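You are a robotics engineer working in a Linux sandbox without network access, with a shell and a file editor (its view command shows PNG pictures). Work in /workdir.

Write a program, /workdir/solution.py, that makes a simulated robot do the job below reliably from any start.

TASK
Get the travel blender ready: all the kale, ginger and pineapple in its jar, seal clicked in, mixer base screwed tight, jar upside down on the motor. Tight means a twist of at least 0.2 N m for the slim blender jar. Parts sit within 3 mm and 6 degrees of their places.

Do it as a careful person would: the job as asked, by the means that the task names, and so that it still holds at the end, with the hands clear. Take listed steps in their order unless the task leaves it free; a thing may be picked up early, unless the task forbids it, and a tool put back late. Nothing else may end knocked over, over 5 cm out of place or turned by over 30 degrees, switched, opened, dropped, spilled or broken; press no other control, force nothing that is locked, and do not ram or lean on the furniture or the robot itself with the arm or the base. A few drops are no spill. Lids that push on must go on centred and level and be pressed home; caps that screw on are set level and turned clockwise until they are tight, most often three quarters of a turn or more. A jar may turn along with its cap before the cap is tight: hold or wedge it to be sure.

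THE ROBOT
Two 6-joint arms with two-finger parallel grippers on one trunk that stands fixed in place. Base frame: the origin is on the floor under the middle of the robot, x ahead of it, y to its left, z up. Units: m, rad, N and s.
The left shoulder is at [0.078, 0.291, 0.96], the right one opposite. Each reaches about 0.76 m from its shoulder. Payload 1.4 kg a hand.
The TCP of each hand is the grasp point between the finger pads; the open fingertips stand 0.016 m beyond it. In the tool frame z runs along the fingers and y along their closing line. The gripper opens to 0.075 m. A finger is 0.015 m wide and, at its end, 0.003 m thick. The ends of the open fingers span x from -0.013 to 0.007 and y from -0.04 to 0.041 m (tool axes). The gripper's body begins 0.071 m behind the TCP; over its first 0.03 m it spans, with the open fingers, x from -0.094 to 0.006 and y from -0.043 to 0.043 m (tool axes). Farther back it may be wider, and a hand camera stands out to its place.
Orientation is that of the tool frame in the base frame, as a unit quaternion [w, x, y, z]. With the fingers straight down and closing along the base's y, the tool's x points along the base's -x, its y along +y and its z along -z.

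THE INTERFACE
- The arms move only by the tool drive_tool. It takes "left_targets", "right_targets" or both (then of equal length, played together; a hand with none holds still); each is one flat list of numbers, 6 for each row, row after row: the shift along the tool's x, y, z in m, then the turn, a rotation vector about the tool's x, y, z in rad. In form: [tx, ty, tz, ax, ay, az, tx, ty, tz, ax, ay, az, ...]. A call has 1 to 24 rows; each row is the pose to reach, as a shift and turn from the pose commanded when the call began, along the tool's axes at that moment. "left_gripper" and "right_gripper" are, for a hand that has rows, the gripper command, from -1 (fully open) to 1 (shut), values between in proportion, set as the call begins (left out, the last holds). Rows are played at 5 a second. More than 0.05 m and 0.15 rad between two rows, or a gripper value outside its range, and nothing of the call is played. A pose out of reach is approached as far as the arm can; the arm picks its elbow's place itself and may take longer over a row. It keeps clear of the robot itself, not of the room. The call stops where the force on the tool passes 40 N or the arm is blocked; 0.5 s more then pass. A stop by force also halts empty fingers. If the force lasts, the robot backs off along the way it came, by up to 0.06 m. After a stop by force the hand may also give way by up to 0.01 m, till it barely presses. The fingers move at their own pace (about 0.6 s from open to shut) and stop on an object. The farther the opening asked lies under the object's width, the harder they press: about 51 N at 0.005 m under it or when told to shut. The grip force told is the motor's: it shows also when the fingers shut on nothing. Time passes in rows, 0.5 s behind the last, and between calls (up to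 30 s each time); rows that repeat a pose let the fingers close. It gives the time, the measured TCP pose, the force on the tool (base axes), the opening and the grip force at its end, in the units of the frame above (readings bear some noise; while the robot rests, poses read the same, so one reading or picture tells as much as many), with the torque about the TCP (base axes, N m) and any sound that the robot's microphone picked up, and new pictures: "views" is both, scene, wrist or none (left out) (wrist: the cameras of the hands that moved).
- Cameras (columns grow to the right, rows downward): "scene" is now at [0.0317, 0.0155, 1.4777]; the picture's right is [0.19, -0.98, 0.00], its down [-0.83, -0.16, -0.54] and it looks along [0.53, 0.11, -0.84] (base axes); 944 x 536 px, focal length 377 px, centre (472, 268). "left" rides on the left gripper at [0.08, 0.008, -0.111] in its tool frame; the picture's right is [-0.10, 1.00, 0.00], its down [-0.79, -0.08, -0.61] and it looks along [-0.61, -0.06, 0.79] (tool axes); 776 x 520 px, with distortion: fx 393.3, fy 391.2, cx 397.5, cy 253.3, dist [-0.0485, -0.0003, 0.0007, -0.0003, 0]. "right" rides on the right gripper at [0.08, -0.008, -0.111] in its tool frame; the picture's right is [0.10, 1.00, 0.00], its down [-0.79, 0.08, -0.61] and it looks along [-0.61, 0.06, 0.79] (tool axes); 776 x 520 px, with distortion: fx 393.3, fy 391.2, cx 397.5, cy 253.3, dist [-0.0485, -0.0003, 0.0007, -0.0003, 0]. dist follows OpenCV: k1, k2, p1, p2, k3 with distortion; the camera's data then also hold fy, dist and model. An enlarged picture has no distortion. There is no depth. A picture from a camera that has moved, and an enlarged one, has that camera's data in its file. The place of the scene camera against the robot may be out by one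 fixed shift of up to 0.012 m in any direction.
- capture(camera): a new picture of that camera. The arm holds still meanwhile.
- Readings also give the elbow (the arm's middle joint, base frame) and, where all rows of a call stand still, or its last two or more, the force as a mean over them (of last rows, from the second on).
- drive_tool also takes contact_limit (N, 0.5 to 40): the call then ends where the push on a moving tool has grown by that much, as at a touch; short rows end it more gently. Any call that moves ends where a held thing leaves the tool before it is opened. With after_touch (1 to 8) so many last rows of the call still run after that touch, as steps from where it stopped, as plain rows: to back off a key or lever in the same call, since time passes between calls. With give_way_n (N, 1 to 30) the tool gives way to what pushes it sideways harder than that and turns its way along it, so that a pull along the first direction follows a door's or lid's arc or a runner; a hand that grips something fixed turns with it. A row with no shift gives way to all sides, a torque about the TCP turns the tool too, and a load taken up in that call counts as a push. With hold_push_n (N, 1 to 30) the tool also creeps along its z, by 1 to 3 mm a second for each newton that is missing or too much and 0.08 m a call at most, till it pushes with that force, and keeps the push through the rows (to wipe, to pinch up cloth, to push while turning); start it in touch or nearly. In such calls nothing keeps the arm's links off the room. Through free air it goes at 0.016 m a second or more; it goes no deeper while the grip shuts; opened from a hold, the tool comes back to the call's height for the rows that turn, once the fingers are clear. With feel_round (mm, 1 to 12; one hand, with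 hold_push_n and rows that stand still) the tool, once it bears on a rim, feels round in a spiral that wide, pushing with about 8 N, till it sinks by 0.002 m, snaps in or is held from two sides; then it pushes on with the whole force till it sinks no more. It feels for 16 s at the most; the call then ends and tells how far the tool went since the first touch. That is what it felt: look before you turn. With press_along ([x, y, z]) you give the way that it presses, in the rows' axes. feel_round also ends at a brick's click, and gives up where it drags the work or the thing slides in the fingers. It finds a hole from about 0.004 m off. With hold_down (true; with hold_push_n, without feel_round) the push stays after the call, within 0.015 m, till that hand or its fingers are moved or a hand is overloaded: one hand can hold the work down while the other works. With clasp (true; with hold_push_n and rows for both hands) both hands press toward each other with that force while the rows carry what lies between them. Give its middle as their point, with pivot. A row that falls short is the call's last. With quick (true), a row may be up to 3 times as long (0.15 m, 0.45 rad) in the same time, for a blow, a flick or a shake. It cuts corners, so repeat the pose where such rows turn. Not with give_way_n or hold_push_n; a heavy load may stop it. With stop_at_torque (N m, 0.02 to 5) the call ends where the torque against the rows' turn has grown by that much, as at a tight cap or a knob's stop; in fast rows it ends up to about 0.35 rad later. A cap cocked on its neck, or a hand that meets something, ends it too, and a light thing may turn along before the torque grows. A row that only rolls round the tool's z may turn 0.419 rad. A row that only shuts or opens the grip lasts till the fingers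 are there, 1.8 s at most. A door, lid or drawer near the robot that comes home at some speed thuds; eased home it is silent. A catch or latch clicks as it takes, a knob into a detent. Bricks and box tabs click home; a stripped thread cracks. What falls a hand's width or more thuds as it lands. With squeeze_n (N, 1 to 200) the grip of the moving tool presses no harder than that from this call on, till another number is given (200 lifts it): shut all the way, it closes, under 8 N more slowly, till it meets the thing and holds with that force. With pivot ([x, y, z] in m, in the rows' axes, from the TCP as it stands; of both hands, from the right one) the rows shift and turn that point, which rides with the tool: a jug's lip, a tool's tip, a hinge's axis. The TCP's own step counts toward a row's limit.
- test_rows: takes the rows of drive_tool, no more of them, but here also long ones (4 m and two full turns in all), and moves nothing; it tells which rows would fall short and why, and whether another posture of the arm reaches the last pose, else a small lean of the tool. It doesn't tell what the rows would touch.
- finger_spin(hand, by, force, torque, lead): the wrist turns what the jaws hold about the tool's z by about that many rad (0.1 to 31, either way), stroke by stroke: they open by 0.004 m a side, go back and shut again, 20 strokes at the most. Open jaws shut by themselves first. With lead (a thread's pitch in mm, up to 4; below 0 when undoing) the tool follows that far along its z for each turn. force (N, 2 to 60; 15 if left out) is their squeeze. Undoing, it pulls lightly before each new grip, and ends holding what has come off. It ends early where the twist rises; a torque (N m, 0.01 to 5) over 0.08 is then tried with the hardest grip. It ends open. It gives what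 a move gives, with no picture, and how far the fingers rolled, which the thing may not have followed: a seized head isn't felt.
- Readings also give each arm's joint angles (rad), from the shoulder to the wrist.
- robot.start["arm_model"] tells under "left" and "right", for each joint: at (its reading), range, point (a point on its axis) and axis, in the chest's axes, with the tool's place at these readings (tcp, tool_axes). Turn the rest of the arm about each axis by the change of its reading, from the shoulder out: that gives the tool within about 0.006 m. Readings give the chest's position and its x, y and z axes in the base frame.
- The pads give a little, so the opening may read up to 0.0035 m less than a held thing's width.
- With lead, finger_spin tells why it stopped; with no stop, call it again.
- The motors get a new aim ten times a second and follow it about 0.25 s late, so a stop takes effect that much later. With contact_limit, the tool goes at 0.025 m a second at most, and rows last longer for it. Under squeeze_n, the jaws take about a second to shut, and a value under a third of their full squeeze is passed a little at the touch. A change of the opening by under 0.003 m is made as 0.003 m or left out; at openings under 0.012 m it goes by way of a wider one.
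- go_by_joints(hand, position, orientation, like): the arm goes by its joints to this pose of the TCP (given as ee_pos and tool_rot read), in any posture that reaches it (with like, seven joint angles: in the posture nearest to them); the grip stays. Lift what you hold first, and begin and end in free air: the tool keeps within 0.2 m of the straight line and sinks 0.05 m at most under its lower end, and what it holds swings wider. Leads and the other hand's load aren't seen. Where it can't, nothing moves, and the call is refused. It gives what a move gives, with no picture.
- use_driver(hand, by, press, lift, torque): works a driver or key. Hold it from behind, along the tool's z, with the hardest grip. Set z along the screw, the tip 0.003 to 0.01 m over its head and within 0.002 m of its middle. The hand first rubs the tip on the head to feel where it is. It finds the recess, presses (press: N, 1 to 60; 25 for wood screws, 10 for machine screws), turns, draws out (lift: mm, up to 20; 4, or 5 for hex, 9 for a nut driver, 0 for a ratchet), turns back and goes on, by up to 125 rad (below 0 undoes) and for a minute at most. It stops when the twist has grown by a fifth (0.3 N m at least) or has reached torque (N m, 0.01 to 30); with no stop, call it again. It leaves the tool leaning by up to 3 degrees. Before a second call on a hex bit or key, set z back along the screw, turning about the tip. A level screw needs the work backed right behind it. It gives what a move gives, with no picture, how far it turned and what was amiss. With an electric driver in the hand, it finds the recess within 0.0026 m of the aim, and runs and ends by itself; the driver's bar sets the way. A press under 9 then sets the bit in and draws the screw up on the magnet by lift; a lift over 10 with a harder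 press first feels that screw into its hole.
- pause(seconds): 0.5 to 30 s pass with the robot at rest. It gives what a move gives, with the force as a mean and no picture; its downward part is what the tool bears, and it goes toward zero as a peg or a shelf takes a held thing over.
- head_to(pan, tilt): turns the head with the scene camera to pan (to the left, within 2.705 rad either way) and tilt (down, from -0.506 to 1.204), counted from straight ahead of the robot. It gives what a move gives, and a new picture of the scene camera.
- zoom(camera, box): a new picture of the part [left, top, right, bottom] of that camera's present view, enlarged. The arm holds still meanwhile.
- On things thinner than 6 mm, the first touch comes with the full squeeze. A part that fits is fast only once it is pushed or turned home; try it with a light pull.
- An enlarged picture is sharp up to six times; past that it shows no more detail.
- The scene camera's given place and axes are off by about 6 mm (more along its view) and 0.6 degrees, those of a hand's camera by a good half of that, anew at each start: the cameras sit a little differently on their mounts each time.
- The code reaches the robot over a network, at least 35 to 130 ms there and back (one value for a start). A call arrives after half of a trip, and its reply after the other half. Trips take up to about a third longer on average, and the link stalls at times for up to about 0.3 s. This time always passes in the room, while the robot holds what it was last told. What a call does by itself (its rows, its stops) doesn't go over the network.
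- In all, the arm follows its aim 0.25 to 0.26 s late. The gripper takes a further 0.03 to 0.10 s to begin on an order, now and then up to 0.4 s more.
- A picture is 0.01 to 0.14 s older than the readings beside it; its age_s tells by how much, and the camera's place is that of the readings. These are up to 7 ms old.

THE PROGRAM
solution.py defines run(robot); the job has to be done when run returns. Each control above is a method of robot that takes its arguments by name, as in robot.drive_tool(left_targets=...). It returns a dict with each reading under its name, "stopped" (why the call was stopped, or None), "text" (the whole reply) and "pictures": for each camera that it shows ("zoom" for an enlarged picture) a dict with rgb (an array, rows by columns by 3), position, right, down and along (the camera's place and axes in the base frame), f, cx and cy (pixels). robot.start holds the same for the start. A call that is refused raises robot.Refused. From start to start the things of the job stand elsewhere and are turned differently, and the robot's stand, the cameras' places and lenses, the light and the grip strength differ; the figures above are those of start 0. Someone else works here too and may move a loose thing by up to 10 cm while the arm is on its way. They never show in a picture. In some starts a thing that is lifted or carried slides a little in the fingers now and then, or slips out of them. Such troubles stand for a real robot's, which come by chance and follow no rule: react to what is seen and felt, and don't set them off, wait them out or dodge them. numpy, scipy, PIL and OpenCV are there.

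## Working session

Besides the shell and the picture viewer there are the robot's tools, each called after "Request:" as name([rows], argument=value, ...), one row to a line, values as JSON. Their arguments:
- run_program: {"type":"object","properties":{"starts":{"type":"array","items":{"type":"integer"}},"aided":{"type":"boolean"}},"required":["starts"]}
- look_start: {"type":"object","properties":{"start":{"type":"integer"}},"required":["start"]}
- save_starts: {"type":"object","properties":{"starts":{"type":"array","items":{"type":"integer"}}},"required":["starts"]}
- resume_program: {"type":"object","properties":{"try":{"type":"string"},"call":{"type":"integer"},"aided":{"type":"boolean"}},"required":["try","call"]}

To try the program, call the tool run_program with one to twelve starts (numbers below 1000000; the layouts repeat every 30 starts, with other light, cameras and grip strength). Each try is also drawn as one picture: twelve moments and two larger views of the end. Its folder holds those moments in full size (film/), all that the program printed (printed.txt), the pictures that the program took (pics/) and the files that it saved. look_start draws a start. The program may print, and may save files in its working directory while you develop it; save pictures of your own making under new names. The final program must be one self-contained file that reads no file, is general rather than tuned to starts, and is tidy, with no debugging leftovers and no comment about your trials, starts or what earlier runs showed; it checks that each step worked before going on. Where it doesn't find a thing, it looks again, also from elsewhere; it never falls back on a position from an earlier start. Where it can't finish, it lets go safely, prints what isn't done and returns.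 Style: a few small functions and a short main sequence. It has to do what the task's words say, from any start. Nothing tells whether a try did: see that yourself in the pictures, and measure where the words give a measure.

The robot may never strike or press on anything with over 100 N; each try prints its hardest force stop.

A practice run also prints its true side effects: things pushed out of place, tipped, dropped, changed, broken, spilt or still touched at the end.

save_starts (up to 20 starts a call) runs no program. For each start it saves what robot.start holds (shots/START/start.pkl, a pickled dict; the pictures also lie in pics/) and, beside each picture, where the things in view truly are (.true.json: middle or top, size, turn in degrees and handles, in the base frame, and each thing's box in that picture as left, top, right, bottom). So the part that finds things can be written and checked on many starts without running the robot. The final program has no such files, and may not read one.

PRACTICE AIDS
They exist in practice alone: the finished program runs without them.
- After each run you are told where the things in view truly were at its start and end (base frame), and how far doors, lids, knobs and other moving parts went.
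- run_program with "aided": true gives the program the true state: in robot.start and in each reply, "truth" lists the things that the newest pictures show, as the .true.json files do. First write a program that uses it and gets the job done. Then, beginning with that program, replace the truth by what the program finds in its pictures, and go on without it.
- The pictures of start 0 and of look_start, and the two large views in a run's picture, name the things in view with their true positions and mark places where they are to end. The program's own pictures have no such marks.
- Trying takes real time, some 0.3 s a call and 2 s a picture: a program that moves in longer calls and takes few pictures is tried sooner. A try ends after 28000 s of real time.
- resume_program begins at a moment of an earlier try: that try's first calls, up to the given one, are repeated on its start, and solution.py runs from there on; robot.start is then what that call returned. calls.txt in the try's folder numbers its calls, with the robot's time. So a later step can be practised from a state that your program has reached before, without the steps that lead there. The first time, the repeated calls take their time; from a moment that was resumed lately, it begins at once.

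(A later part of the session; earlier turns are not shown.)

```bash
cd /workdir/dev; cat p9_steps.py
```

```text
# ---------------------------------------------------------------- the food

BASE_HOLD = shift(z=0.008)
ON_JAR = upside_down(BLENDER_H)
STEADYING = ANY_TURN, *GRIPS["blender"][:3]
STROKE, THREAD = 1.6, 0.005


def best_drop(rig, hand):
    """The pose of the tool that holds a piece just over the jar's mouth."""
    def rate(heading, slant, height):
        G = shift(*rig.the("jar").at) @ hold("kale", heading, slant, JAR_H + height, 0)[0]
        return rig.comfort(hand, [G, LIFT @ G], GRIPS["kale"].opening) * (1.2 - 15 * height - 0.15 * slant), G

    return choose(rate, ANY_TURN, (0, 0.9), (0.012, 0.022))


def screwing(rig, spots, limit, holder, turn, *way):
    """The comfort of screwing at the spots, the grasps that hold the jar and the poses at which the other hand's strokes begin."""
    H, liking = hold("blender", *way)
    holds, firsts = shift(*spots.T) @ H, shift(*spots.T) @ spin(turn) @ shift(z=THREAD) @ ON_JAR @ BASE_HOLD
    strokes = [firsts @ spin(angle) for angle in np.linspace(0, STROKE, 4)] + [LIFT @ firsts, LIFT @ firsts @ spin(STROKE)]
    ignore = [*rig.all("jar", "blender", "base", *FOOD), *rig.held.values()]
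    limit = np.minimum(np.minimum(limit, np.sign(liking)), rig.ease(OTHER[holder], strokes))
    comfort = rig.comfort(holder, [holds, holds @ BACK], FULL_OPENING, ignore, limit=limit)
    return rig.comfort(OTHER[holder], strokes, FULL_OPENING, ignore, rig.calibration.joints(holder, holds)[0], comfort), holds, firsts


def best_screwing(rig, jar):
    return either_hand(partial(screwing, rig, jar.at, float(jar.upright)), ANY_TURN, *STEADYING)


def bring_jar(rig, jar, away_from=()):
    """Stands the jar where both hands can work at it."""
    def rate(holder, x, y, *rest):
        spots, limit = footing(rig, jar, x, y)
        limit = np.min([limit] + [norm(spots - other.at) / 0.2 - 0.4 for other in away_from], 0)
        return screwing(rig, spots, limit, holder, *rest)[0], spots

    relocate(rig, jar, insist(either_hand(rate, *WORK_AREA, ANY_TURN, *STEADYING), "stand the jar")[1])
    survey(rig)


def next_piece(rig):
    """A piece of food that is easy to take or else the easiest, with the grasp and the hand for it."""
    choices = []
    for hand, piece in sorted(product(SIDE, rig.all(*FOOD)), key=lambda pair: norm(pair[1].at - [0.1, 0.3 * SIDE[pair[0]], TABLE])):
        choices.append((*best_grasp(rig, hand, piece), hand, piece))
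        if choices[-1][0] > 0.8:
            break
    return max(choices, key=lambda choice: choice[0])


def put_in(rig, G, hand, piece):
    """Drops a piece of food into the jar."""
    jar = rig.the("jar")
    (drop,) = insist(best_drop(rig, hand), "reach over the jar")
    rig.expected[piece.kind] = len(rig.all(piece.kind))
    take(rig, hand, piece, G)
    try:
        rig.travel(hand, LIFT @ drop)
        drop = confirm(rig, hand, jar) @ drop
        rig.move(hand, drop, 0.6, within=0.0012)
        let_go(rig, hand, inv(drop) @ LIFT @ drop)
    finally:
        let_go_over_jar = not rig.holds(hand) and norm((rig.tool(hand) - drop)[:2, 3]) < 0.06
        rig.expected[piece.kind] -= int(let_go_over_jar)


def look_for_strays(rig):
    """Looks round the jar for pieces that missed it, and keeps those that a hand can get at."""
    spots = rig.room.surface(rig.room.spots())
    for _, view in zip(range(2), viewpoints(rig)):
        for kind, count in FOOD.items():
            sight(rig, view, kind, count, spots[norm(spots - rig.the("jar").at) < 0.2])
    for piece in rig.all(*FOOD):
        if max(best_grasp(rig, hand, piece)[0] for hand in SIDE) <= 0:
            print(f"Something like {piece.kind} lies out of reach beside the jar.")
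            rig.things.remove(piece)


def fill_jar(rig):
    if min(best_screwing(rig, rig.the("jar"))[0], *(best_drop(rig, hand)[0] for hand in SIDE)) < 0.4:
        bring_jar(rig, rig.the("jar"))
    for _ in range(12):
        if not rig.all(*FOOD):
            look_for_strays(rig)
        if not rig.all(*FOOD):
            return
        score, G, hand, piece = next_piece(rig)
        if score > 0:
            put_in(rig, G, hand, piece)
        elif norm(piece.at - rig.the("jar").at) < 0.15:
            bring_jar(rig, rig.the("jar"), rig.all(*FOOD))
        else:
            rig.doubted.append(piece)
            raise Failed(f"the {piece.kind} is out of reach")
    raise Failed("food is left on the table")

# ---------------------------------------------------------------- the seal


BORE_OPENING = 0.0395


def over_base(at, heading, height):
    """The pose of the tool with the fingertips so high over the rim of a base that stands there."""
    return shift(*(at + (BASE_H + height) * UP).T) @ pose(aim(heading, 0)) @ shift(z=-0.016)


def in_bore(at, heading, height):
    """Likewise, but leaning so that the fingers, which widen backward, fit into the bore."""
    return over_base(at, heading, height) @ pose(rot([0, -0.22, 0]), [0.007, 0, 0.016]) @ shift(x=-0.005, z=-0.016)


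def sealing(rig, at, limit, hand, heading, side):
    """How well the hand can sweep over the rim in two directions and press into the bore; and these directions."""
    across = heading + np.sign(side) * np.pi / 2
    stages = [over_base(at, way, height) for way in (heading, across) for height in (0, 0.04)] + [in_bore(at, heading, -0.014)]
    return rig.comfort(hand, stages, 0.07, rig.all("base"), limit=limit), heading, across


def best_sealing(rig, base):
    return either_hand(partial(sealing, rig, base.at, float(base.upright)), ANY_TURN, (-1, 1))


def bring_base(rig, base):
    """Stands the base where the seal can be pressed in."""
    def rate(hand, x, y, *rest):
        spots, limit = footing(rig, base, x, y)
        return sealing(rig, spots, limit, hand, *rest)[0], spots

    relocate(rig, base, insist(either_hand(rate, *WORK_AREA, ANY_TURN, (-1, 1)), "stand the base")[1])
    survey(rig)


def examine_ring(rig, ring):
    """Looks at the ring from two sides, since it may lie on its rest, on the table or aslant between them."""
    def rate(hand, heading, slant, roll):
        G = shift(*ring.at) @ pose(aim(heading, slant, roll)) @ shift(z=-0.07)
        clear = in_sight(rig, (G @ rig.calibration.mounts[hand])[:, :3, 3], ring.at)
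        return rig.comfort(hand, [G], GRIPS["ring"].opening) * np.where(clear, 1, 0.2) * (1.1 + 0.5 * (G[:, 2, 0] - np.sin(slant)) / 2), G

    hand, G = insist(either_hand(rate, ANY_TURN, (0, 1.2), (-1.7, 1.7)), "look at the ring")
    views = [close_up(rig, ring)]
    rig.travel(hand, G, GRIPS["ring"].opening)
    views.append(look(rig, hand))
    ray = (ring.at - rig.head.T[:3, 3]) / (rig.head.T[2, 3] - ring.at[2])
    fits = [fit(views, SHAPES["ring"], shift(*sink * ray) @ ring.T, [0.15, 0.15, 0, 0.004, 0.004, 0.004]) for sink in (0, REST / 2, REST)]
    _, ring.T = max(fits, key=lambda found: found[0])
    for level in rig.room.surface(ring.at)[2] + np.array([0, REST]):
        if ring.T[2, 2] > 0.995 and abs(ring.at[2] - level) < 0.004:
            ring.T = shift(*ring.at[:2], level)
    place_rest(rig, views[0], ring)


def lay_seal(rig):
    """Takes the ring by its wall and lets it go just over the rim of the base."""
    ring, base = rig.the("ring"), rig.the("base")
    examine_ring(rig, ring)

    def rate(hand, turn, *way):
        H, liking = hold("ring", *way)
        here, there = ring.T @ H, shift(*base.at) @ shift(z=BASE_H + 0.0025 + 0.009 * abs(H[:, 2, 1])) @ spin(turn) @ H
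        return rig.comfort(hand, [here, here @ BACK, LIFT @ here, there, LIFT @ there], GRIPS["ring"].opening, [ring, base]) * liking, here, there, H

    hand, here, there, H = insist(either_hand(rate, ANY_TURN, *ways_to_hold(ring)), "move the ring")
    take(rig, hand, ring, here)
    rig.expected["ring"] = 0
    there = shift(z=(there @ (inv(H) - ring.T))[2, 3]) @ there
    rig.travel(hand, LIFT @ there)
    confirm(rig, hand, base)
    check_hold(rig, hand)
    G = shift(*(base.at - (there @ ring.T)[:3, 3])[:2]) @ there
    rig.move(hand, shift(z=0.006) @ G, 0.5, within=0.001)
    rig.move(hand, G, 0.4, within=0.001)
    let_go(rig, hand, inv(G) @ LIFT @ G)


def sweep_rim(rig, hand, base, heading):
    """Shuts the fingers just over the rim, so that a ring that hangs on it drops in."""
    rig.move(hand, over_base(base.at, heading, 0.02), opening=0.072)
    for height in np.arange(-0.0025, 0.008, 0.0015):
        rig.move(hand, over_base(base.at, heading, height), 0.5, within=0.0008)
        passed = rig.grip(hand, 0.049, 5) < 0.056
        rig.grip(hand, 0.068)
        if passed:
            break
    rig.move(hand, over_base(base.at, heading, 0.03))


def between_blades(rig, hand, base):
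    """The heading at which the fingers can go down the bore between the four blades."""
    view, points = look(rig, hand), apply(base.T, lathe(*[(r, BLADE_H) for r in np.linspace(0.006, 0.015, 10)]))[None]
    steel = view.sample("light", points) - view.sample("teal", points)
    blade = np.angle(np.mean((steel - steel.mean()) * np.exp(4j * bearing(points - base.at)))) / 4

    def rate(heading):
        comfort = rig.comfort(hand, [in_bore(base.at, heading, height) for height in (-0.014, 0.04)], BORE_OPENING, [base])
        return np.minimum(comfort / 0.6, 1) * (0.02 + np.sin(2 * (heading - blade)) ** 2) * (1 - 0.02 * norm(offset(in_bore(base.at, heading, 0), rig.tool(hand)))), heading

    return insist(choose(rate, ANY_TURN), "reach into the base")[0]


def press_seal(rig):
    """Centres the ring and presses it down the bore, with a fingertip on either side, till it clicks."""
    base = rig.the("base")
    hand, heading, across = insist(best_sealing(rig, base), "press the seal in")
    park(rig, OTHER[hand])
    rig.travel(hand, over_base(base.at, across, 0.04))
    confirm(rig, hand, base)
    if not shows_ring(look(rig, hand), base):
        rig.expected["ring"] = 1
        raise Failed("the ring is not on the base")
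    sweep_rim(rig, hand, base, across)
    sweep_rim(rig, hand, base, heading)
    confirm(rig, hand, base)
    heading = between_blades(rig, hand, base)
    rig.travel(hand, in_bore(base.at, heading, 0.03), BORE_OPENING)
    confirm(rig, hand, base)
    rig.move(hand, in_bore(base.at, heading, 0.002), 0.5, within=0.0007)
    for force in (10, 16, 22):
        if "snap" not in rig.heard:
            rig.press(hand, force)
            print("pressed", force, (rig.tool(hand)[:3, 3] - in_bore(base.at, heading, 0)[:3, 3]) * 1000, rig.opening(hand))
    rig.move(hand, shift(z=0.005) @ rig.tool(hand), 0.4)
    rig.grip(hand, BORE_OPENING - 0.005)
    rig.move(hand, shift(z=0.045) @ rig.tool(hand), 0.5)


def fit_seal(rig):
    if "snap" not in rig.heard:
        if best_sealing(rig, rig.the("base"))[0] < 0.4:
            bring_base(rig, rig.the("base"))
        if rig.all("ring"):
            lay_seal(rig)
        press_seal(rig)
    if "snap" not in rig.heard:
        raise Failed("the seal did not click")

# ---------------------------------------------------------------- the base and the motor


def seat(rig, hand, goal, depth):
    """Lowers a held thing into a socket of that depth, to the goal but for a turn. On the rim it feels round, then lifts and looks again."""
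    thing = rig.held[hand]
    for miss in range(4):
        check_hold(rig, hand)
        G = shift(*RANDOM.normal(0, 0.001 * miss, 2)) @ goal @ spin(bearing((inv(goal) @ rig.carried(hand).T)[:3, 0])) @ inv(thing.T)
        rig.move(hand, shift(z=depth + 0.008) @ G, 0.5, within=0.0008)
        for options in ({}, {"feel_round": 7}):
            rig.press(hand, 6, **options)
            short = rig.tool(hand)[2, 3] - G[2, 3]
            print("seat", (rig.tool(hand)[:3, 3] - G[:3, 3]) * 1000)
            if short < 0.6 * depth:
                return
        thing.T = inv(rig.tool(hand)) @ shift(z=depth - short) @ rig.carried(hand).T
        rig.move(hand, shift(z=0.015) @ rig.tool(hand), 0.5)
    raise Failed(f"the {thing.kind} did not go home")


def set_base_on(rig, hand):
    """Sets the base level on the neck of the jar that the other hand holds. From then on the two are one thing."""
    rig.expected = dict.fromkeys(("motor", "blender", "jar", "base"), 1)
    seat(rig, hand, shift(*rig.carried(OTHER[hand]).at) @ ON_JAR, 0.0135)
    let_go(rig, hand, shift(z=-0.032))
    rig.held[OTHER[hand]] = Thing("blender", rig.held[OTHER[hand]].T)


def is_tight(rig, hand):
    """Twists on in small steps, till both wrists feel twice the twist that is asked for. That must come from the base alone."""
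    for _ in range(3):
        reply = rig.rows(hand, spin([0.05] * 3))
        print("twist", reply[hand + "_wrist_torque"], reply[OTHER[hand] + "_wrist_torque"])
        if min(reply[hand + "_wrist_torque"][2], -reply[OTHER[hand] + "_wrist_torque"][2]) > 0.45:
            rig.grip(hand, 0.068)
            if rig.rows(hand, spin([0.08, 0.16, 0.24]), stop_at_torque=0.3)["stopped"]:
                raise Failed("something is in the way of the turning hand")
            return True
    return False


def stroke(rig, hand, G):
    """Grips the base at G and turns it clockwise as far as the wrist goes. It is tight if it resists right from that fresh grip."""
    rig.move(hand, shift(z=0.03) @ G, within=0.002)
    rig.move(hand, G, 0.6, within=0.0015)
    if abs(rig.grip(hand, 0, GRIPS["base"].squeeze) - GRIPS["base"].width) > 0.003:
        raise Failed("the base is not on the jar")
    before = rig.tool(hand)
    q = rig.calibration.joints(hand, before @ spin(np.linspace(0, STROKE, 21)[1:]))[0]
    stopped = rig.rows(hand, inv(chain(hand, rig.q(hand))[-1]) @ chain(hand, q)[-1], stop_at_torque=0.35, hold_push_n=3)["stopped"]
    print("stroke", -offset(rig.tool(hand), before)[2], stopped)
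    tight = stopped and abs(offset(rig.tool(hand), before)[2]) < STROKE / 2 and is_tight(rig, hand)
    rig.grip(hand, FULL_OPENING)
    rig.move(hand, shift(z=0.032) @ rig.tool(hand))
    return tight


def screw_base(rig):
    """One hand holds the jar on the table while the other turns the base, stroke by stroke."""
    if best_screwing(rig, rig.the("jar", "blender"))[0] < 0.2:
        bring_jar(rig, rig.the("jar", "blender"))
    for base in rig.all("base"):
        if base.lies:
            bring_base(rig, base)
    jar = rig.the("jar", "blender")
    spot, (holder, steady, first) = jar.at, insist(best_screwing(rig, jar), "screw the base on")
    turner = OTHER[holder]
    if rig.all("base"):
        fetch(rig, turner, rig.the("base"), BASE_HOLD)
    grasp(rig, holder, jar, steady)
    rig.travel(turner, shift(*(rig.carried(holder).at - spot)[:2], 0.045) @ first, None if rig.held[turner] else FULL_OPENING)
    if rig.held[turner]:
        set_base_on(rig, turner)
    for _ in range(10):
        if stroke(rig, turner, shift(*(rig.carried(holder).at - spot)[:2]) @ first):
            rig.expected = {"motor": 1, "blender": 1}
            park(rig, turner)
            return leave(rig, holder)
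    raise Failed("the base did not come tight")


def mount(rig):
    """Hands the jar over so that it is held by its foot, and lowers its base into the motor."""
    blender, motor = rig.the("blender"), rig.the("motor")
    goal = shift(*motor.at) @ shift(z=MOTOR_H - WELL_DEPTH) @ ON_JAR

    def rate(hand, heading, slant):
        H = pose(aim(heading, slant - np.pi), vector(0, 0, 0.022)) @ shift(z=-0.002)
        G = goal @ H
        return rig.comfort(hand, [G, G @ BACK, shift(z=0.06) @ G], FULL_OPENING, [blender]) * (1 - 0.2 * abs(slant - 0.4)), G, H

    hand, G, new_hold = insist(either_hand(rate, ANY_TURN, (0, 1.2)), "reach over the motor")
    fetch(rig, hand, blender, new_hold)
    rig.travel(hand, shift(z=0.06) @ G)
    goal = confirm(rig, hand, motor) @ goal
    seat(rig, hand, goal, WELL_DEPTH)
    let_go(rig, hand)
    rig.things.append(Thing("blender", goal))
    park(rig)
    if not shows_base(close_up(rig, motor), motor):
        raise Failed("the jar does not stand on the motor")

# ---------------------------------------------------------------- the job


def attempt(rig, step):
    """Does a step, beginning anew with free hands and a fresh look whenever something goes wrong."""
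    for _ in range(8):
        try:
            if step is not calibrate:
                free_hands(rig)
                survey(rig)
            step(rig)
            return True
        except Failed as failure:
            print(f"Trying again, since {failure}.")
    return False


def run(robot):
    rig = Rig(robot)
    steps = [(calibrate, "finding the table"), (fill_jar, "filling the jar"), (fit_seal, "clicking the seal in"),
             (screw_base, "screwing the base tight"), (mount, "setting the jar on the motor")]
    while steps and attempt(rig, steps[0][0]):
        steps.pop(0)
    if steps:
        print("Not done: " + ", ".join(name for _, name in steps) + ".")
        if rig.room:
            with suppress(Failed):
                free_hands(rig)
```

```bash
cd /workdir/dev; cat p3_outlines.py p4_room.py; cat stub.py build.sh; cat trial.py; cat lg.sh
```

```text
# ---------------------------------------------------------------- finding things by their outlines


def lathe(*profile):
    """Points on circles about z, each given as radius and height."""
    angles = np.linspace(0, 2 * np.pi, 48, endpoint=False)
    return np.concatenate([vector(r * np.cos(angles), r * np.sin(angles), z) for r, z in profile])


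def block(x, y, z, rounding=0.0005, at=(0, 0, 0)):
    """Points on a box with rounded edges that stands on the given point."""
    ways = unit(np.mgrid[-5:6:2, -5:6:2, -5:6:2].reshape(3, -1).T)
    return np.sign(ways) * (vector(x, y, z) / 2 - rounding) + ways * rounding + [0, 0, z / 2] + at


BITE, BOARD = 0.023, 0.012
REST, PLATE, RAIL_LENGTH, RAIL_WIDTH, RAILS = 0.015, 0.004, 0.07, 0.008, (-0.012, 0.012)
RING_R, RING_HOLE, RING_H = 0.0266, 0.0209, 0.004
BASE_R, BASE_H, BASE_FLOOR, BLADE_H = 0.03, 0.036, 0.018, 0.029
JAR_R, JAR_H, NECK_R, NECK_H = 0.03, 0.155, 0.0265, 0.018
MOTOR_R, MOTOR_H, WELL_DEPTH = 0.048, 0.102, 0.02
BLENDER_H = JAR_H + BASE_FLOOR + RING_H
JAR, MOUTH = lathe((JAR_R - 0.002, 0), (JAR_R, 0.003), (JAR_R, JAR_H - NECK_H), (NECK_R, JAR_H)), lathe((NECK_R, JAR_H))

# Each thing is a list of convex parts: points on it, the map in which it stands out, and its weight (below 0: a hole).
SHAPES = {
    "kale": [(block(0.024, 0.024, 0.024, 0.009), "green", 1)],
    "ginger": [(block(0.022, 0.021, 0.022, 0.009), name, weight) for name, weight in (("tan edge", 1), ("tan", 0.5))],
    "pineapple": [(block(BITE, BITE, BITE, 0.0025), "yellow", 1)],
    "ring": [(lathe((RING_R, 0), (RING_R, RING_H)), "orange", 1), (lathe((RING_HOLE - 0.001, RING_H / 2)), "orange", -0.5)],
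    "base": [(lathe((BASE_R - 0.0015, 0), (BASE_R - 0.0005, BASE_H)), "teal", 1)],
    "jar": [(JAR * [0.93, 0.93, 1], "haze", 1), (JAR, "edge", 0.7), (lathe((0.028, JAR_H)), "haze", 0.5), (lathe((0.023, JAR_H)), "haze", -0.4)],
    "blender": [(lathe((BASE_R, BLENDER_H - BASE_H), (BASE_R - 0.001, BLENDER_H - 0.001)), "deep teal", 1), (JAR, "edge", 0.5)],
    "motor": [(lathe((0.0388, 0.081), (0.0367, MOTOR_H)), "dark", 1), (lathe((MOTOR_R, 0), (MOTOR_R, 0.008), (0.0367, MOTOR_H)), "dark", 0.7)],
    "rest": [(block(0.072, 0.08, PLATE), "edge", 1)] + [(block(RAIL_LENGTH, RAIL_WIDTH, REST - PLATE, at=(0, y, PLATE)), "edge", 1) for y in RAILS],
    "board": [(np.concatenate([lathe((0.015, 0), (0.015, BOARD)) + (x, y, 0) for x in (-0.1, 0.1) for y in (-0.06, 0.06)]), "edge", 1)],
}
JAR_FROM_CLOSE_BY = [(JAR, "haze", 1), (JAR, "edge", 0.7), (MOUTH, "haze", 0.7), (MOUTH, "edge", 0.7), (JAR * [0.93, 0.93, 1], "shade", 1)]


def outline(cloud, eye, count):
    """Evenly spread points on the silhouette of a convex cloud, and the outward direction at each."""
    rays = cloud - eye
    axes = np.linalg.svd(rays.mean(0)[None])[2]
    flat = rays @ axes[1:].T / abs(rays @ axes[:1].T)
    hull = cv2.convexHull(flat.astype(np.float32), returnPoints=False)[:, 0]
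    hull = np.r_[hull, hull[0]]
    length = np.r_[0, np.cumsum(norm(np.diff(flat[hull], axis=0)))]
    along = np.linspace(0, length[-1], count, endpoint=False)
    points = np.transpose([np.interp(along, length, c) for c in cloud[hull].T])
    out = unit(np.cross(np.diff(cloud[hull], axis=0)[np.searchsorted(length, along, "right") - 1], points - eye))
    return points, out * np.sign(np.sum(out * (points - cloud.mean(0))))


def contrast(view, shape, T, poses, width=0.0, count=80):
    """How well the picture shows the shape's outline, as it is at T, at each of the poses: from 0 to 1."""
    eye = apply(inv(T), view.T[:3, 3])
    total = 0
    for cloud, name, weight in shape:
        points, out = outline(cloud, eye, count)
        out *= np.maximum(width, 1.8 * norm(points - eye) / view.f[0])[:, None]
        step = np.subtract(*(view.sample(name, apply(poses, points + side * out), outside=np.nan) for side in (-1, 1)))
        step = np.tanh(np.nan_to_num(step))
        if name == "edge":
            step = uniform_filter1d(step, count // 10, mode="wrap")
        total = total + weight * (abs(step) if "edge" in name else step).mean(-1)
    return total / sum(abs(part[2]) for part in shape)


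def fit(views, shape, T, spread, frame=None):
    """The score and the pose near T at which the outline suits the views best. The spread is that of turns and shifts in the frame."""
    frame = shift(*apply(T, shape[0][0].mean(0))) if frame is None else frame
    x, scatter, inside = np.zeros(6), np.array(spread, float), inv(frame) @ T
    for _ in range(9):
        tries = x + scatter * RANDOM.normal(size=(100 * np.count_nonzero(spread), 6))
        poses = frame @ twist(tries) @ inside
        width = 0.6 * apply(poses, shape[0][0].mean(0)[None]).std(0).max()
        scores = np.mean([contrast(view, shape, T, poses, width) for view in views], 0) - 0.002 * norm(tries / np.add(spread, 1e-9)) ** 2
        best = tries[np.argsort(-scores)[:len(tries) // 12]]
        x, scatter = best.mean(0), np.minimum(0.35 * scatter + best.std(0), 0.8 * scatter)
        T = frame @ twist(x) @ inside
    return np.mean([contrast(view, shape, T, T[None]) for view in views]), T


def search(view, kind, spots, count=1, yaws=None, posture=np.eye(4)):
    """The best few places among the spots for a thing, as score and pose, the best first."""
    shape, eye = SHAPES[kind], view.T[:3, 3]
    poses = shift(*spots.T) @ spin(bearing(spots - eye) if yaws is None else RANDOM.uniform(*yaws, len(spots))) @ posture
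    middle = poses[norm(spots - spots.mean(0)).argmin()]
    scores = np.concatenate([contrast(view, shape, middle, part, 0.004, 32) for part in np.array_split(poses, len(poses) // 9000 + 1)])
    found = []
    while len(found) < count + 2 and scores.max() > 0.08:
        best = scores.argmax()
        found.append(fit([view], shape, poses[best], [0, 0, 0 if yaws is None else np.ptp(yaws) / 5, 0.004, 0.004, 0]))
        scores[norm(spots - spots[best]) < 0.02] = 0
    return sorted(found, key=lambda f: -f[0])[:count]
# ---------------------------------------------------------------- the table and what stands round it

MAP_LOW, MAP_HIGH, MAP_STEP = (0.1, -0.8), (1.0, 0.7), 0.0015


def box(T, low, high, corner=0.0):
    """A box with rounded upright edges, by its corners in the frame T: the way into its own frame, its half size, the rounding."""
    return inv(T @ shift(*np.add(low, high) / 2)), np.subtract(high, low) / 2, corner


def box_distance(points, into, half, corner):
    local = (into[:3, :3] @ points.reshape(-1, 3).T + into[:3, 3:]).reshape(3, *points.shape[:-1])
    x, y, z = abs(local[0]) - half[0] + corner, abs(local[1]) - half[1] + corner, abs(local[2]) - half[2]
    level = np.sqrt(x.clip(0) ** 2 + y.clip(0) ** 2) + np.maximum(x, y).clip(max=0) - corner
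    return np.sqrt(level.clip(0) ** 2 + z.clip(0) ** 2) + np.maximum(level, z).clip(max=0)


def largest(mask):
    _, labels, stats, _ = cv2.connectedComponentsWithStats(mask.astype(np.uint8))
    return labels == 1 + np.r_[stats[1:, 4], 0].argmax()


def grain(light, mask, fine, coarse):
    """The pattern of the wood between two scales."""
    mask = mask.astype(np.float32)
    fine, coarse = (blur(light * mask, s) / (blur(mask, s) + 1e-4) for s in (fine, coarse))
    return np.tanh((fine - coarse) / 0.03) * mask


def plank_direction(points, pattern):
    """The heading across the planks: seen from there the pattern lines up best."""
    headings = np.arange(-1.2, 1.2, 0.004)
    lines = [np.bincount(np.int32((points[:, :2] @ [np.cos(h), np.sin(h)] + 2) / 0.003), pattern) for h in headings]
    return headings[np.argmax([np.sum(line ** 2) for line in lines])]


def find_leaflets(feet, frame):
    """Boxes for the leaning leaflets, from points where paper starts behind wood."""
    boxes, angles = [], np.arange(-0.4, 0.4, 0.01)
    turns = frame @ spin(angles)
    while len(feet) > 40 and len(boxes) < 4:
        depth = np.rint(apply(inv(turns), feet)[..., 0] / 0.006).astype(int)
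        votes = np.array([np.bincount(d.clip(0, 299), minlength=300) for d in depth])
        votes[(abs(angles) > 0.06)[:, None] & (votes < 100)] = 0
        k, at = np.unravel_index(votes.argmax(), votes.shape)
        if votes[k, at] < 40:
            break
        ends = np.percentile(apply(inv(turns[k]), feet[depth[k] == at])[:, 1], [2, 98])
        sheet = turns[k] @ shift(at * 0.006) @ pose(rot([0, 0.45, 0]))
        boxes.append(box(sheet, (-0.003, ends[0] - 0.02, 0), (0.2, ends[1] + 0.02, 0.3)))
        feet = feet[abs(depth[k] - at) > 3]
    return boxes


class Room:
    """The table, the walls, the leaflets, the pack and the chopping board, as the head camera shows them."""

    def __init__(self, view):
        ground = grid(MAP_LOW, MAP_HIGH, MAP_STEP)
        wood = view.sample("wood", ground) > 0.9
        top = largest(grow(grow(wood, -4), 4))
        pattern = grain(view.sample("light", ground), top, 1.5, 8)
        self.frame = shift(z=TABLE) @ spin(plank_direction(ground[top][::3], pattern[top][::3]))
        (self.front, right), (back, _) = np.percentile(apply(inv(self.frame), ground[top])[:, :2], [0.02, 99.98], 0)
        self.table = box(self.frame, (self.front, right, -0.2), (back, 2, 0))
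        self.boxes = [box(self.frame, (-2, right - 0.5, -1), (2, right - 0.003, 2)), box(self.frame, (back, -2, -1), (2, 2, 2))]
        inside = box_distance(ground - 0.1 * UP, *self.table) < -0.004
        grey = grow(grow(view.sample("grey", ground) > 0.5, -8), 8)
        before = view.sample("grey", ground - 0.012 * self.frame[:3, 0]) < 0.3
        self.boxes += find_leaflets(ground[grey & ~grow(grey, -1) & before & inside], self.frame)
        pack = ground[largest(view.sample("yellow", ground + 0.036 * UP) * inside * self.is_open(ground) > 1)]
        if len(pack) > 900:
            (x, y), size, angle = cv2.minAreaRect(pack[:, :2].astype(np.float32))
            half = np.add(size, 0.03) / 2
            self.boxes.append(box(shift(x, y, TABLE) @ spin(np.radians(angle)), (*-half, 0), (*half, 0.038)))
        self.board = self.find_board(view)
        self.wood_round = cv2.distanceTransform(np.uint8(grow(grow(top, 12), -12)), cv2.DIST_L2, 3) * MAP_STEP
        self.ground = self.surface(ground).astype(np.float32)
        self.bare = inside & (abs(box_distance(ground, *self.board)) > 0.012) & self.is_open(ground)

    def is_open(self, points):
        """Whether the points of the table's plane lie on it, clear of what stands there for good."""
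        clear = np.min([box_distance(points, *b) for b in self.boxes], 0) > 0.008
        return clear & (box_distance(points - 0.1 * UP, *self.table) < 0)

    def find_board(self, view):
        spots = self.spots(0.003, 0.07)
        yaw = bearing(self.frame[:3, 1])
        _, T = search(view, "board", spots[spots[:, 0] < 0.65], 5, (yaw - 0.2, yaw + 0.2))[0]
        return box(T, (-0.115, -0.075, -0.1), (0.115, 0.075, BOARD), 0.015)

    def spots(self, step=0.004, margin=0.01):
        """Places where something may stand."""
        points = grid(MAP_LOW, MAP_HIGH, step).reshape(-1, 3)
        return points[self.is_open(points) & (box_distance(points - 0.1 * UP, *self.table) < -margin)]

    def flat_round(self, points):
        """How far bare, level wood reaches round the points."""
        cells = np.clip(np.int32((points[..., :2] - MAP_LOW) / MAP_STEP), 0, np.subtract(self.wood_round.shape, 1))
        points = points * [1, 1, 0] + (TABLE - 0.045) * UP
        edges = abs(box_distance(points, *self.board)), -box_distance(points - 0.055 * UP, *self.table) - 0.02
        return np.min([*edges, self.wood_round[cells[..., 0], cells[..., 1]]], 0)

    def surface(self, points):
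        """The points moved down or up onto the table or the board."""
        points = points * [1, 1, 0] + TABLE * UP
        return points + (box_distance(points, *self.board) < 0)[..., None] * BOARD * UP
import sys; sys.path.insert(0,'/workdir/dev')
from trial import *
def run(robot): trial(robot)
#!/bin/bash
cd /workdir/dev
for f in p[0-9]_*.py; do cat $f; echo; done | sed -e :a -e '/^\n*$/{$d;N;ba' -e '}' > lib.py
"""runs lib with tracing; long log in log.txt, crops in sheet*.png, views in views.pkl"""
from harness import *
import harness,data,traceback,builtins,resource
LOG=[None]; RIG=[None]; DEPTH=[0]
def log(*a):
    if LOG[0] is None: LOG[0]=open('log.txt','w',buffering=1)
    r=RIG[0]; builtins.print('[%3d %3.0fs]'%(r.robot.n,r.state['time']) if r and r.robot else '',' '*DEPTH[0],*a,file=LOG[0])
harness.print=log
def both(*a): log(*a); builtins.print(*a)
lib.print=lambda *a:(both if str(a[0]).startswith(('Not done','Something')) else log)(*a)
def short(a):
    if isinstance(a,Thing): return '%s@%s'%(a.kind,a.at.round(3))
    if isinstance(a,str): return a
    if isinstance(a,np.ndarray) and a.shape==(4,4): return 'T%s z%s'%(a[:3,3].round(3),a[:3,2].round(2))
    return ''
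def traced(name,after=None):
    f=getattr(lib,name)
    def g(*a,**k):
        log(name,*filter(None,map(short,a)),k or ''); DEPTH[0]+=1
        try: r=f(*a,**k)
        except Failed as e:
            if not hasattr(e,'told'): e.told=1; both('  !',name,'call',RIG[0].robot.n,e)
            raise
        finally: DEPTH[0]-=1
        if after: after(r,*a)
        return r
    setattr(lib,name,g)
CROPS=[]; VIEWS=[]
def held_error(kind,T):
    return error(kind,T)+(' base '+error('base',T@upside_down(BLENDER_H)) if kind=='blender' else '')
def keep(label,v,kind,T,score=0,extra={}):
    rig=RIG[0]; im=data.crop(v,kind,T,200); cv2.putText(im,'%d %s %.2f'%(rig.robot.n,label,score),(3,14),0,0.45,(255,0,255),1); CROPS.append(im)
    ims=CROPS+[0*im]*(-len(CROPS)%8)
    for k in range(0,len(ims),40):
        if k+40>=len(CROPS): put('crops%d'%(k//40),np.vstack([np.hstack(ims[i:i+8]) for i in range(k,min(k+40,len(ims)),8)]))
    pickle.dump(dict(label=label,n=rig.robot.n,kind=kind,T=T,png=cv2.imencode('.png',v.rgb)[1],cam=v.T,f=v.f,centre=v.centre,dist=v.dist,wood=v.wood,truth=getattr(rig.robot,'last_truth',None),
                     tools={h:rig.tool(h) for h in SIDE},open={h:rig.opening(h) for h in SIDE},**extra),open('views.pkl','ab'))
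FIT=lib.fit; HOLD=[]
def fit(views,shape,T,spread,*a,**k):
    s,T2=FIT(views,shape,T,spread,*a,**k); caller=sys._getframe(1)
    while caller.f_code.co_name.startswith(('<','measure')): caller=caller.f_back
    if caller.f_code.co_name=='check_hold': HOLD[:]=[views]; log('   fit %.2f'%s,(offset(inv(a[0])@T2,inv(a[0])@T)*[57,57,57,1000,1000,1000]).round(1))
    elif caller.f_code.co_name!='search':
        kind=([k for k in SHAPES if SHAPES[k] is shape]+['jar'])[0]; log('fit',kind,'%.2f'%s,'moved',(offset(T2,T)*[57,57,57,1000,1000,1000]).round(1),error(kind,T2))
        for v in views: keep(caller.f_code.co_name[:7],v,kind,T2,s)
    return s,T2
def error(kind,T):
    rig=RIG[0]; c=[np.array(u['centre']) for u in (getattr(rig.robot,'last_truth',[]) if kind in FOOD else rig.robot.truth.values()) if KEY.get(kind,'?') in u['name']]
    return 'err %s'%((min(((apply(T,[0,0,SIZES['jar' if kind=='blender' else kind][1]/2])-p) for p in c),key=norm))*1000-getattr(rig,'off',0)).round(0) if c else ''
def peek(rig,hand,label):
    """development only: the held thing against the truth"""
    t=rig.held[hand]; p=rig.do('capture',camera=hand)['pictures'][hand]; v=View(p,rig.calibration.camera(hand,rig.q(hand)),rig.wood[hand]); T=rig.tool(hand)@t.T
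    keep(label,v,t.kind,T); log('in hand',t.kind,error(t.kind,T),'open',rig.opening(hand),rig.state[hand+'_finger_force'])
def surveyed(r,rig):
    if rig.robot.seen and not hasattr(rig,'off'):
        truth=list(rig.robot.seen.values()); rig.off=np.median([min(((t.at+t.height/2*UP-np.array(u['centre'])) for u in truth if KEY[t.kind] in u['name']),key=norm) for t in rig.things if t.kind in KEY],0)*1000
        checkpoint(rig,'cal',truth=truth)
    log('things',' '.join(short(t) for t in rig.things))
def instrument(peeks=True):
    lib.fit=fit
    ins=lib.insist
    def insist(c,what): log('plan',what,'%.2f'%c[0]); return ins(c,what)
    lib.insist=insist
    for n in NAMES:
        if hasattr(lib,n): traced(n,AFTER.get(n) if peeks or n=='survey' else None)
    for n in STEPS: traced(n,lambda r,rig,n=n:checkpoint(rig,n))
    def check_neighbours(rig,views,thing,f=lib.check_neighbours):
        log('near',' '.join('%s(%s)'%(o.kind[:3],','.join('%.2f'%(contrast(v,SHAPES[o.kind],o.T,o.T[None],0.003)[0]/SURE[o.kind]) if in_view(rig,v,o) else '-' for v in views)) for o in rig.all(*SURE) if o is not thing))
        return f(rig,views,thing)
    lib.check_neighbours=check_neighbours
    def check_hold(rig,hand,*a,f=lib.check_hold):
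        T0=rig.held[hand].T; r=f(rig,hand,*a); t=rig.carried(hand); T0=rig.tool(hand)@T0
        log('  hold moved %.1f'%(r*1000),'before',held_error(t.kind,T0),'after',held_error(t.kind,t.T))
        for v in HOLD[0]: keep('hold',v,t.kind,t.T,extra=dict(T0=T0,hand=hand))
        return r
    lib.check_hold=check_hold
    lg=lib.let_go
    def let_go(rig,hand,*a):
        if peeks and rig.held[hand] and rig.held[hand] not in rig.things: peek(rig,hand,'release')
        return lg(rig,hand,*a)
    lib.let_go=let_go
NAMES='examine_ring survey put_down free_hands grasp take leave set_down relocate hand_over bring_jar put_in bring_base lay_seal sweep_rim press_seal offer close_on look_for_strays seat fetch'.split()
STEPS='fill_jar fit_seal screw_base mount'.split()
AFTER=dict(survey=surveyed,take=lambda r,rig,hand,*a:peek(rig,hand,'taken'),hand_over=lambda r,rig,giver,*a:peek(rig,OTHER[giver],'handed'),
           sweep_rim=lambda r,rig,hand,base,*a:(keep('swept',lib.look(rig,hand),'base',base.T),tell(rig,'seal','mixer')),
           lay_seal=lambda r,rig:(keep('laid',lib.close_up(rig,rig.the('base')),'base',rig.the('base').T),tell(rig,'seal','mixer')))
def trial(robot,resume=None,steps=None,peeks=True):
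    instrument(peeks); R=lib.Rig
    try:
        if resume:
            RIG[0]=rig=restore(robot,resume)[0]
            for s in steps: lib.attempt(rig,getattr(lib,s)) if isinstance(s,str) else s(rig)
        else:
            def make(robot): RIG[0]=R(robot); return RIG[0]
            lib.Rig=make; R.__qualname__='Rig0'; lib.Rig0=R; lib.run(Logged(robot))
    except Exception as e:
        log(traceback.format_exc()); both('ENDED',repr(e),[f.name for f in traceback.extract_tb(e.__traceback__) if f.name not in('g','trial')])
    both('cpu %.0f rss %d MB'%(time.process_time(),resource.getrusage(0).ru_maxrss/1000))
#!/bin/bash
# lg.sh run from to : log lines between two call numbers
awk -v a=$2 -v b=${3:-9999} '/^\[/{n=substr($0,2,index($0,"]")); split(n,p," "); c=p[1]+0; if(c>=a&&c<=b) print}' /workdir/runs/$1/log.txt | grep -v "${4:- near }" | sed 's/the commanded pose is now the measured one//g; s/  */ /g; s/stopped in row [0-9]* ([a-z]* hand): [a-z ]*; *$//' | cut -c1-${W:-170}
```

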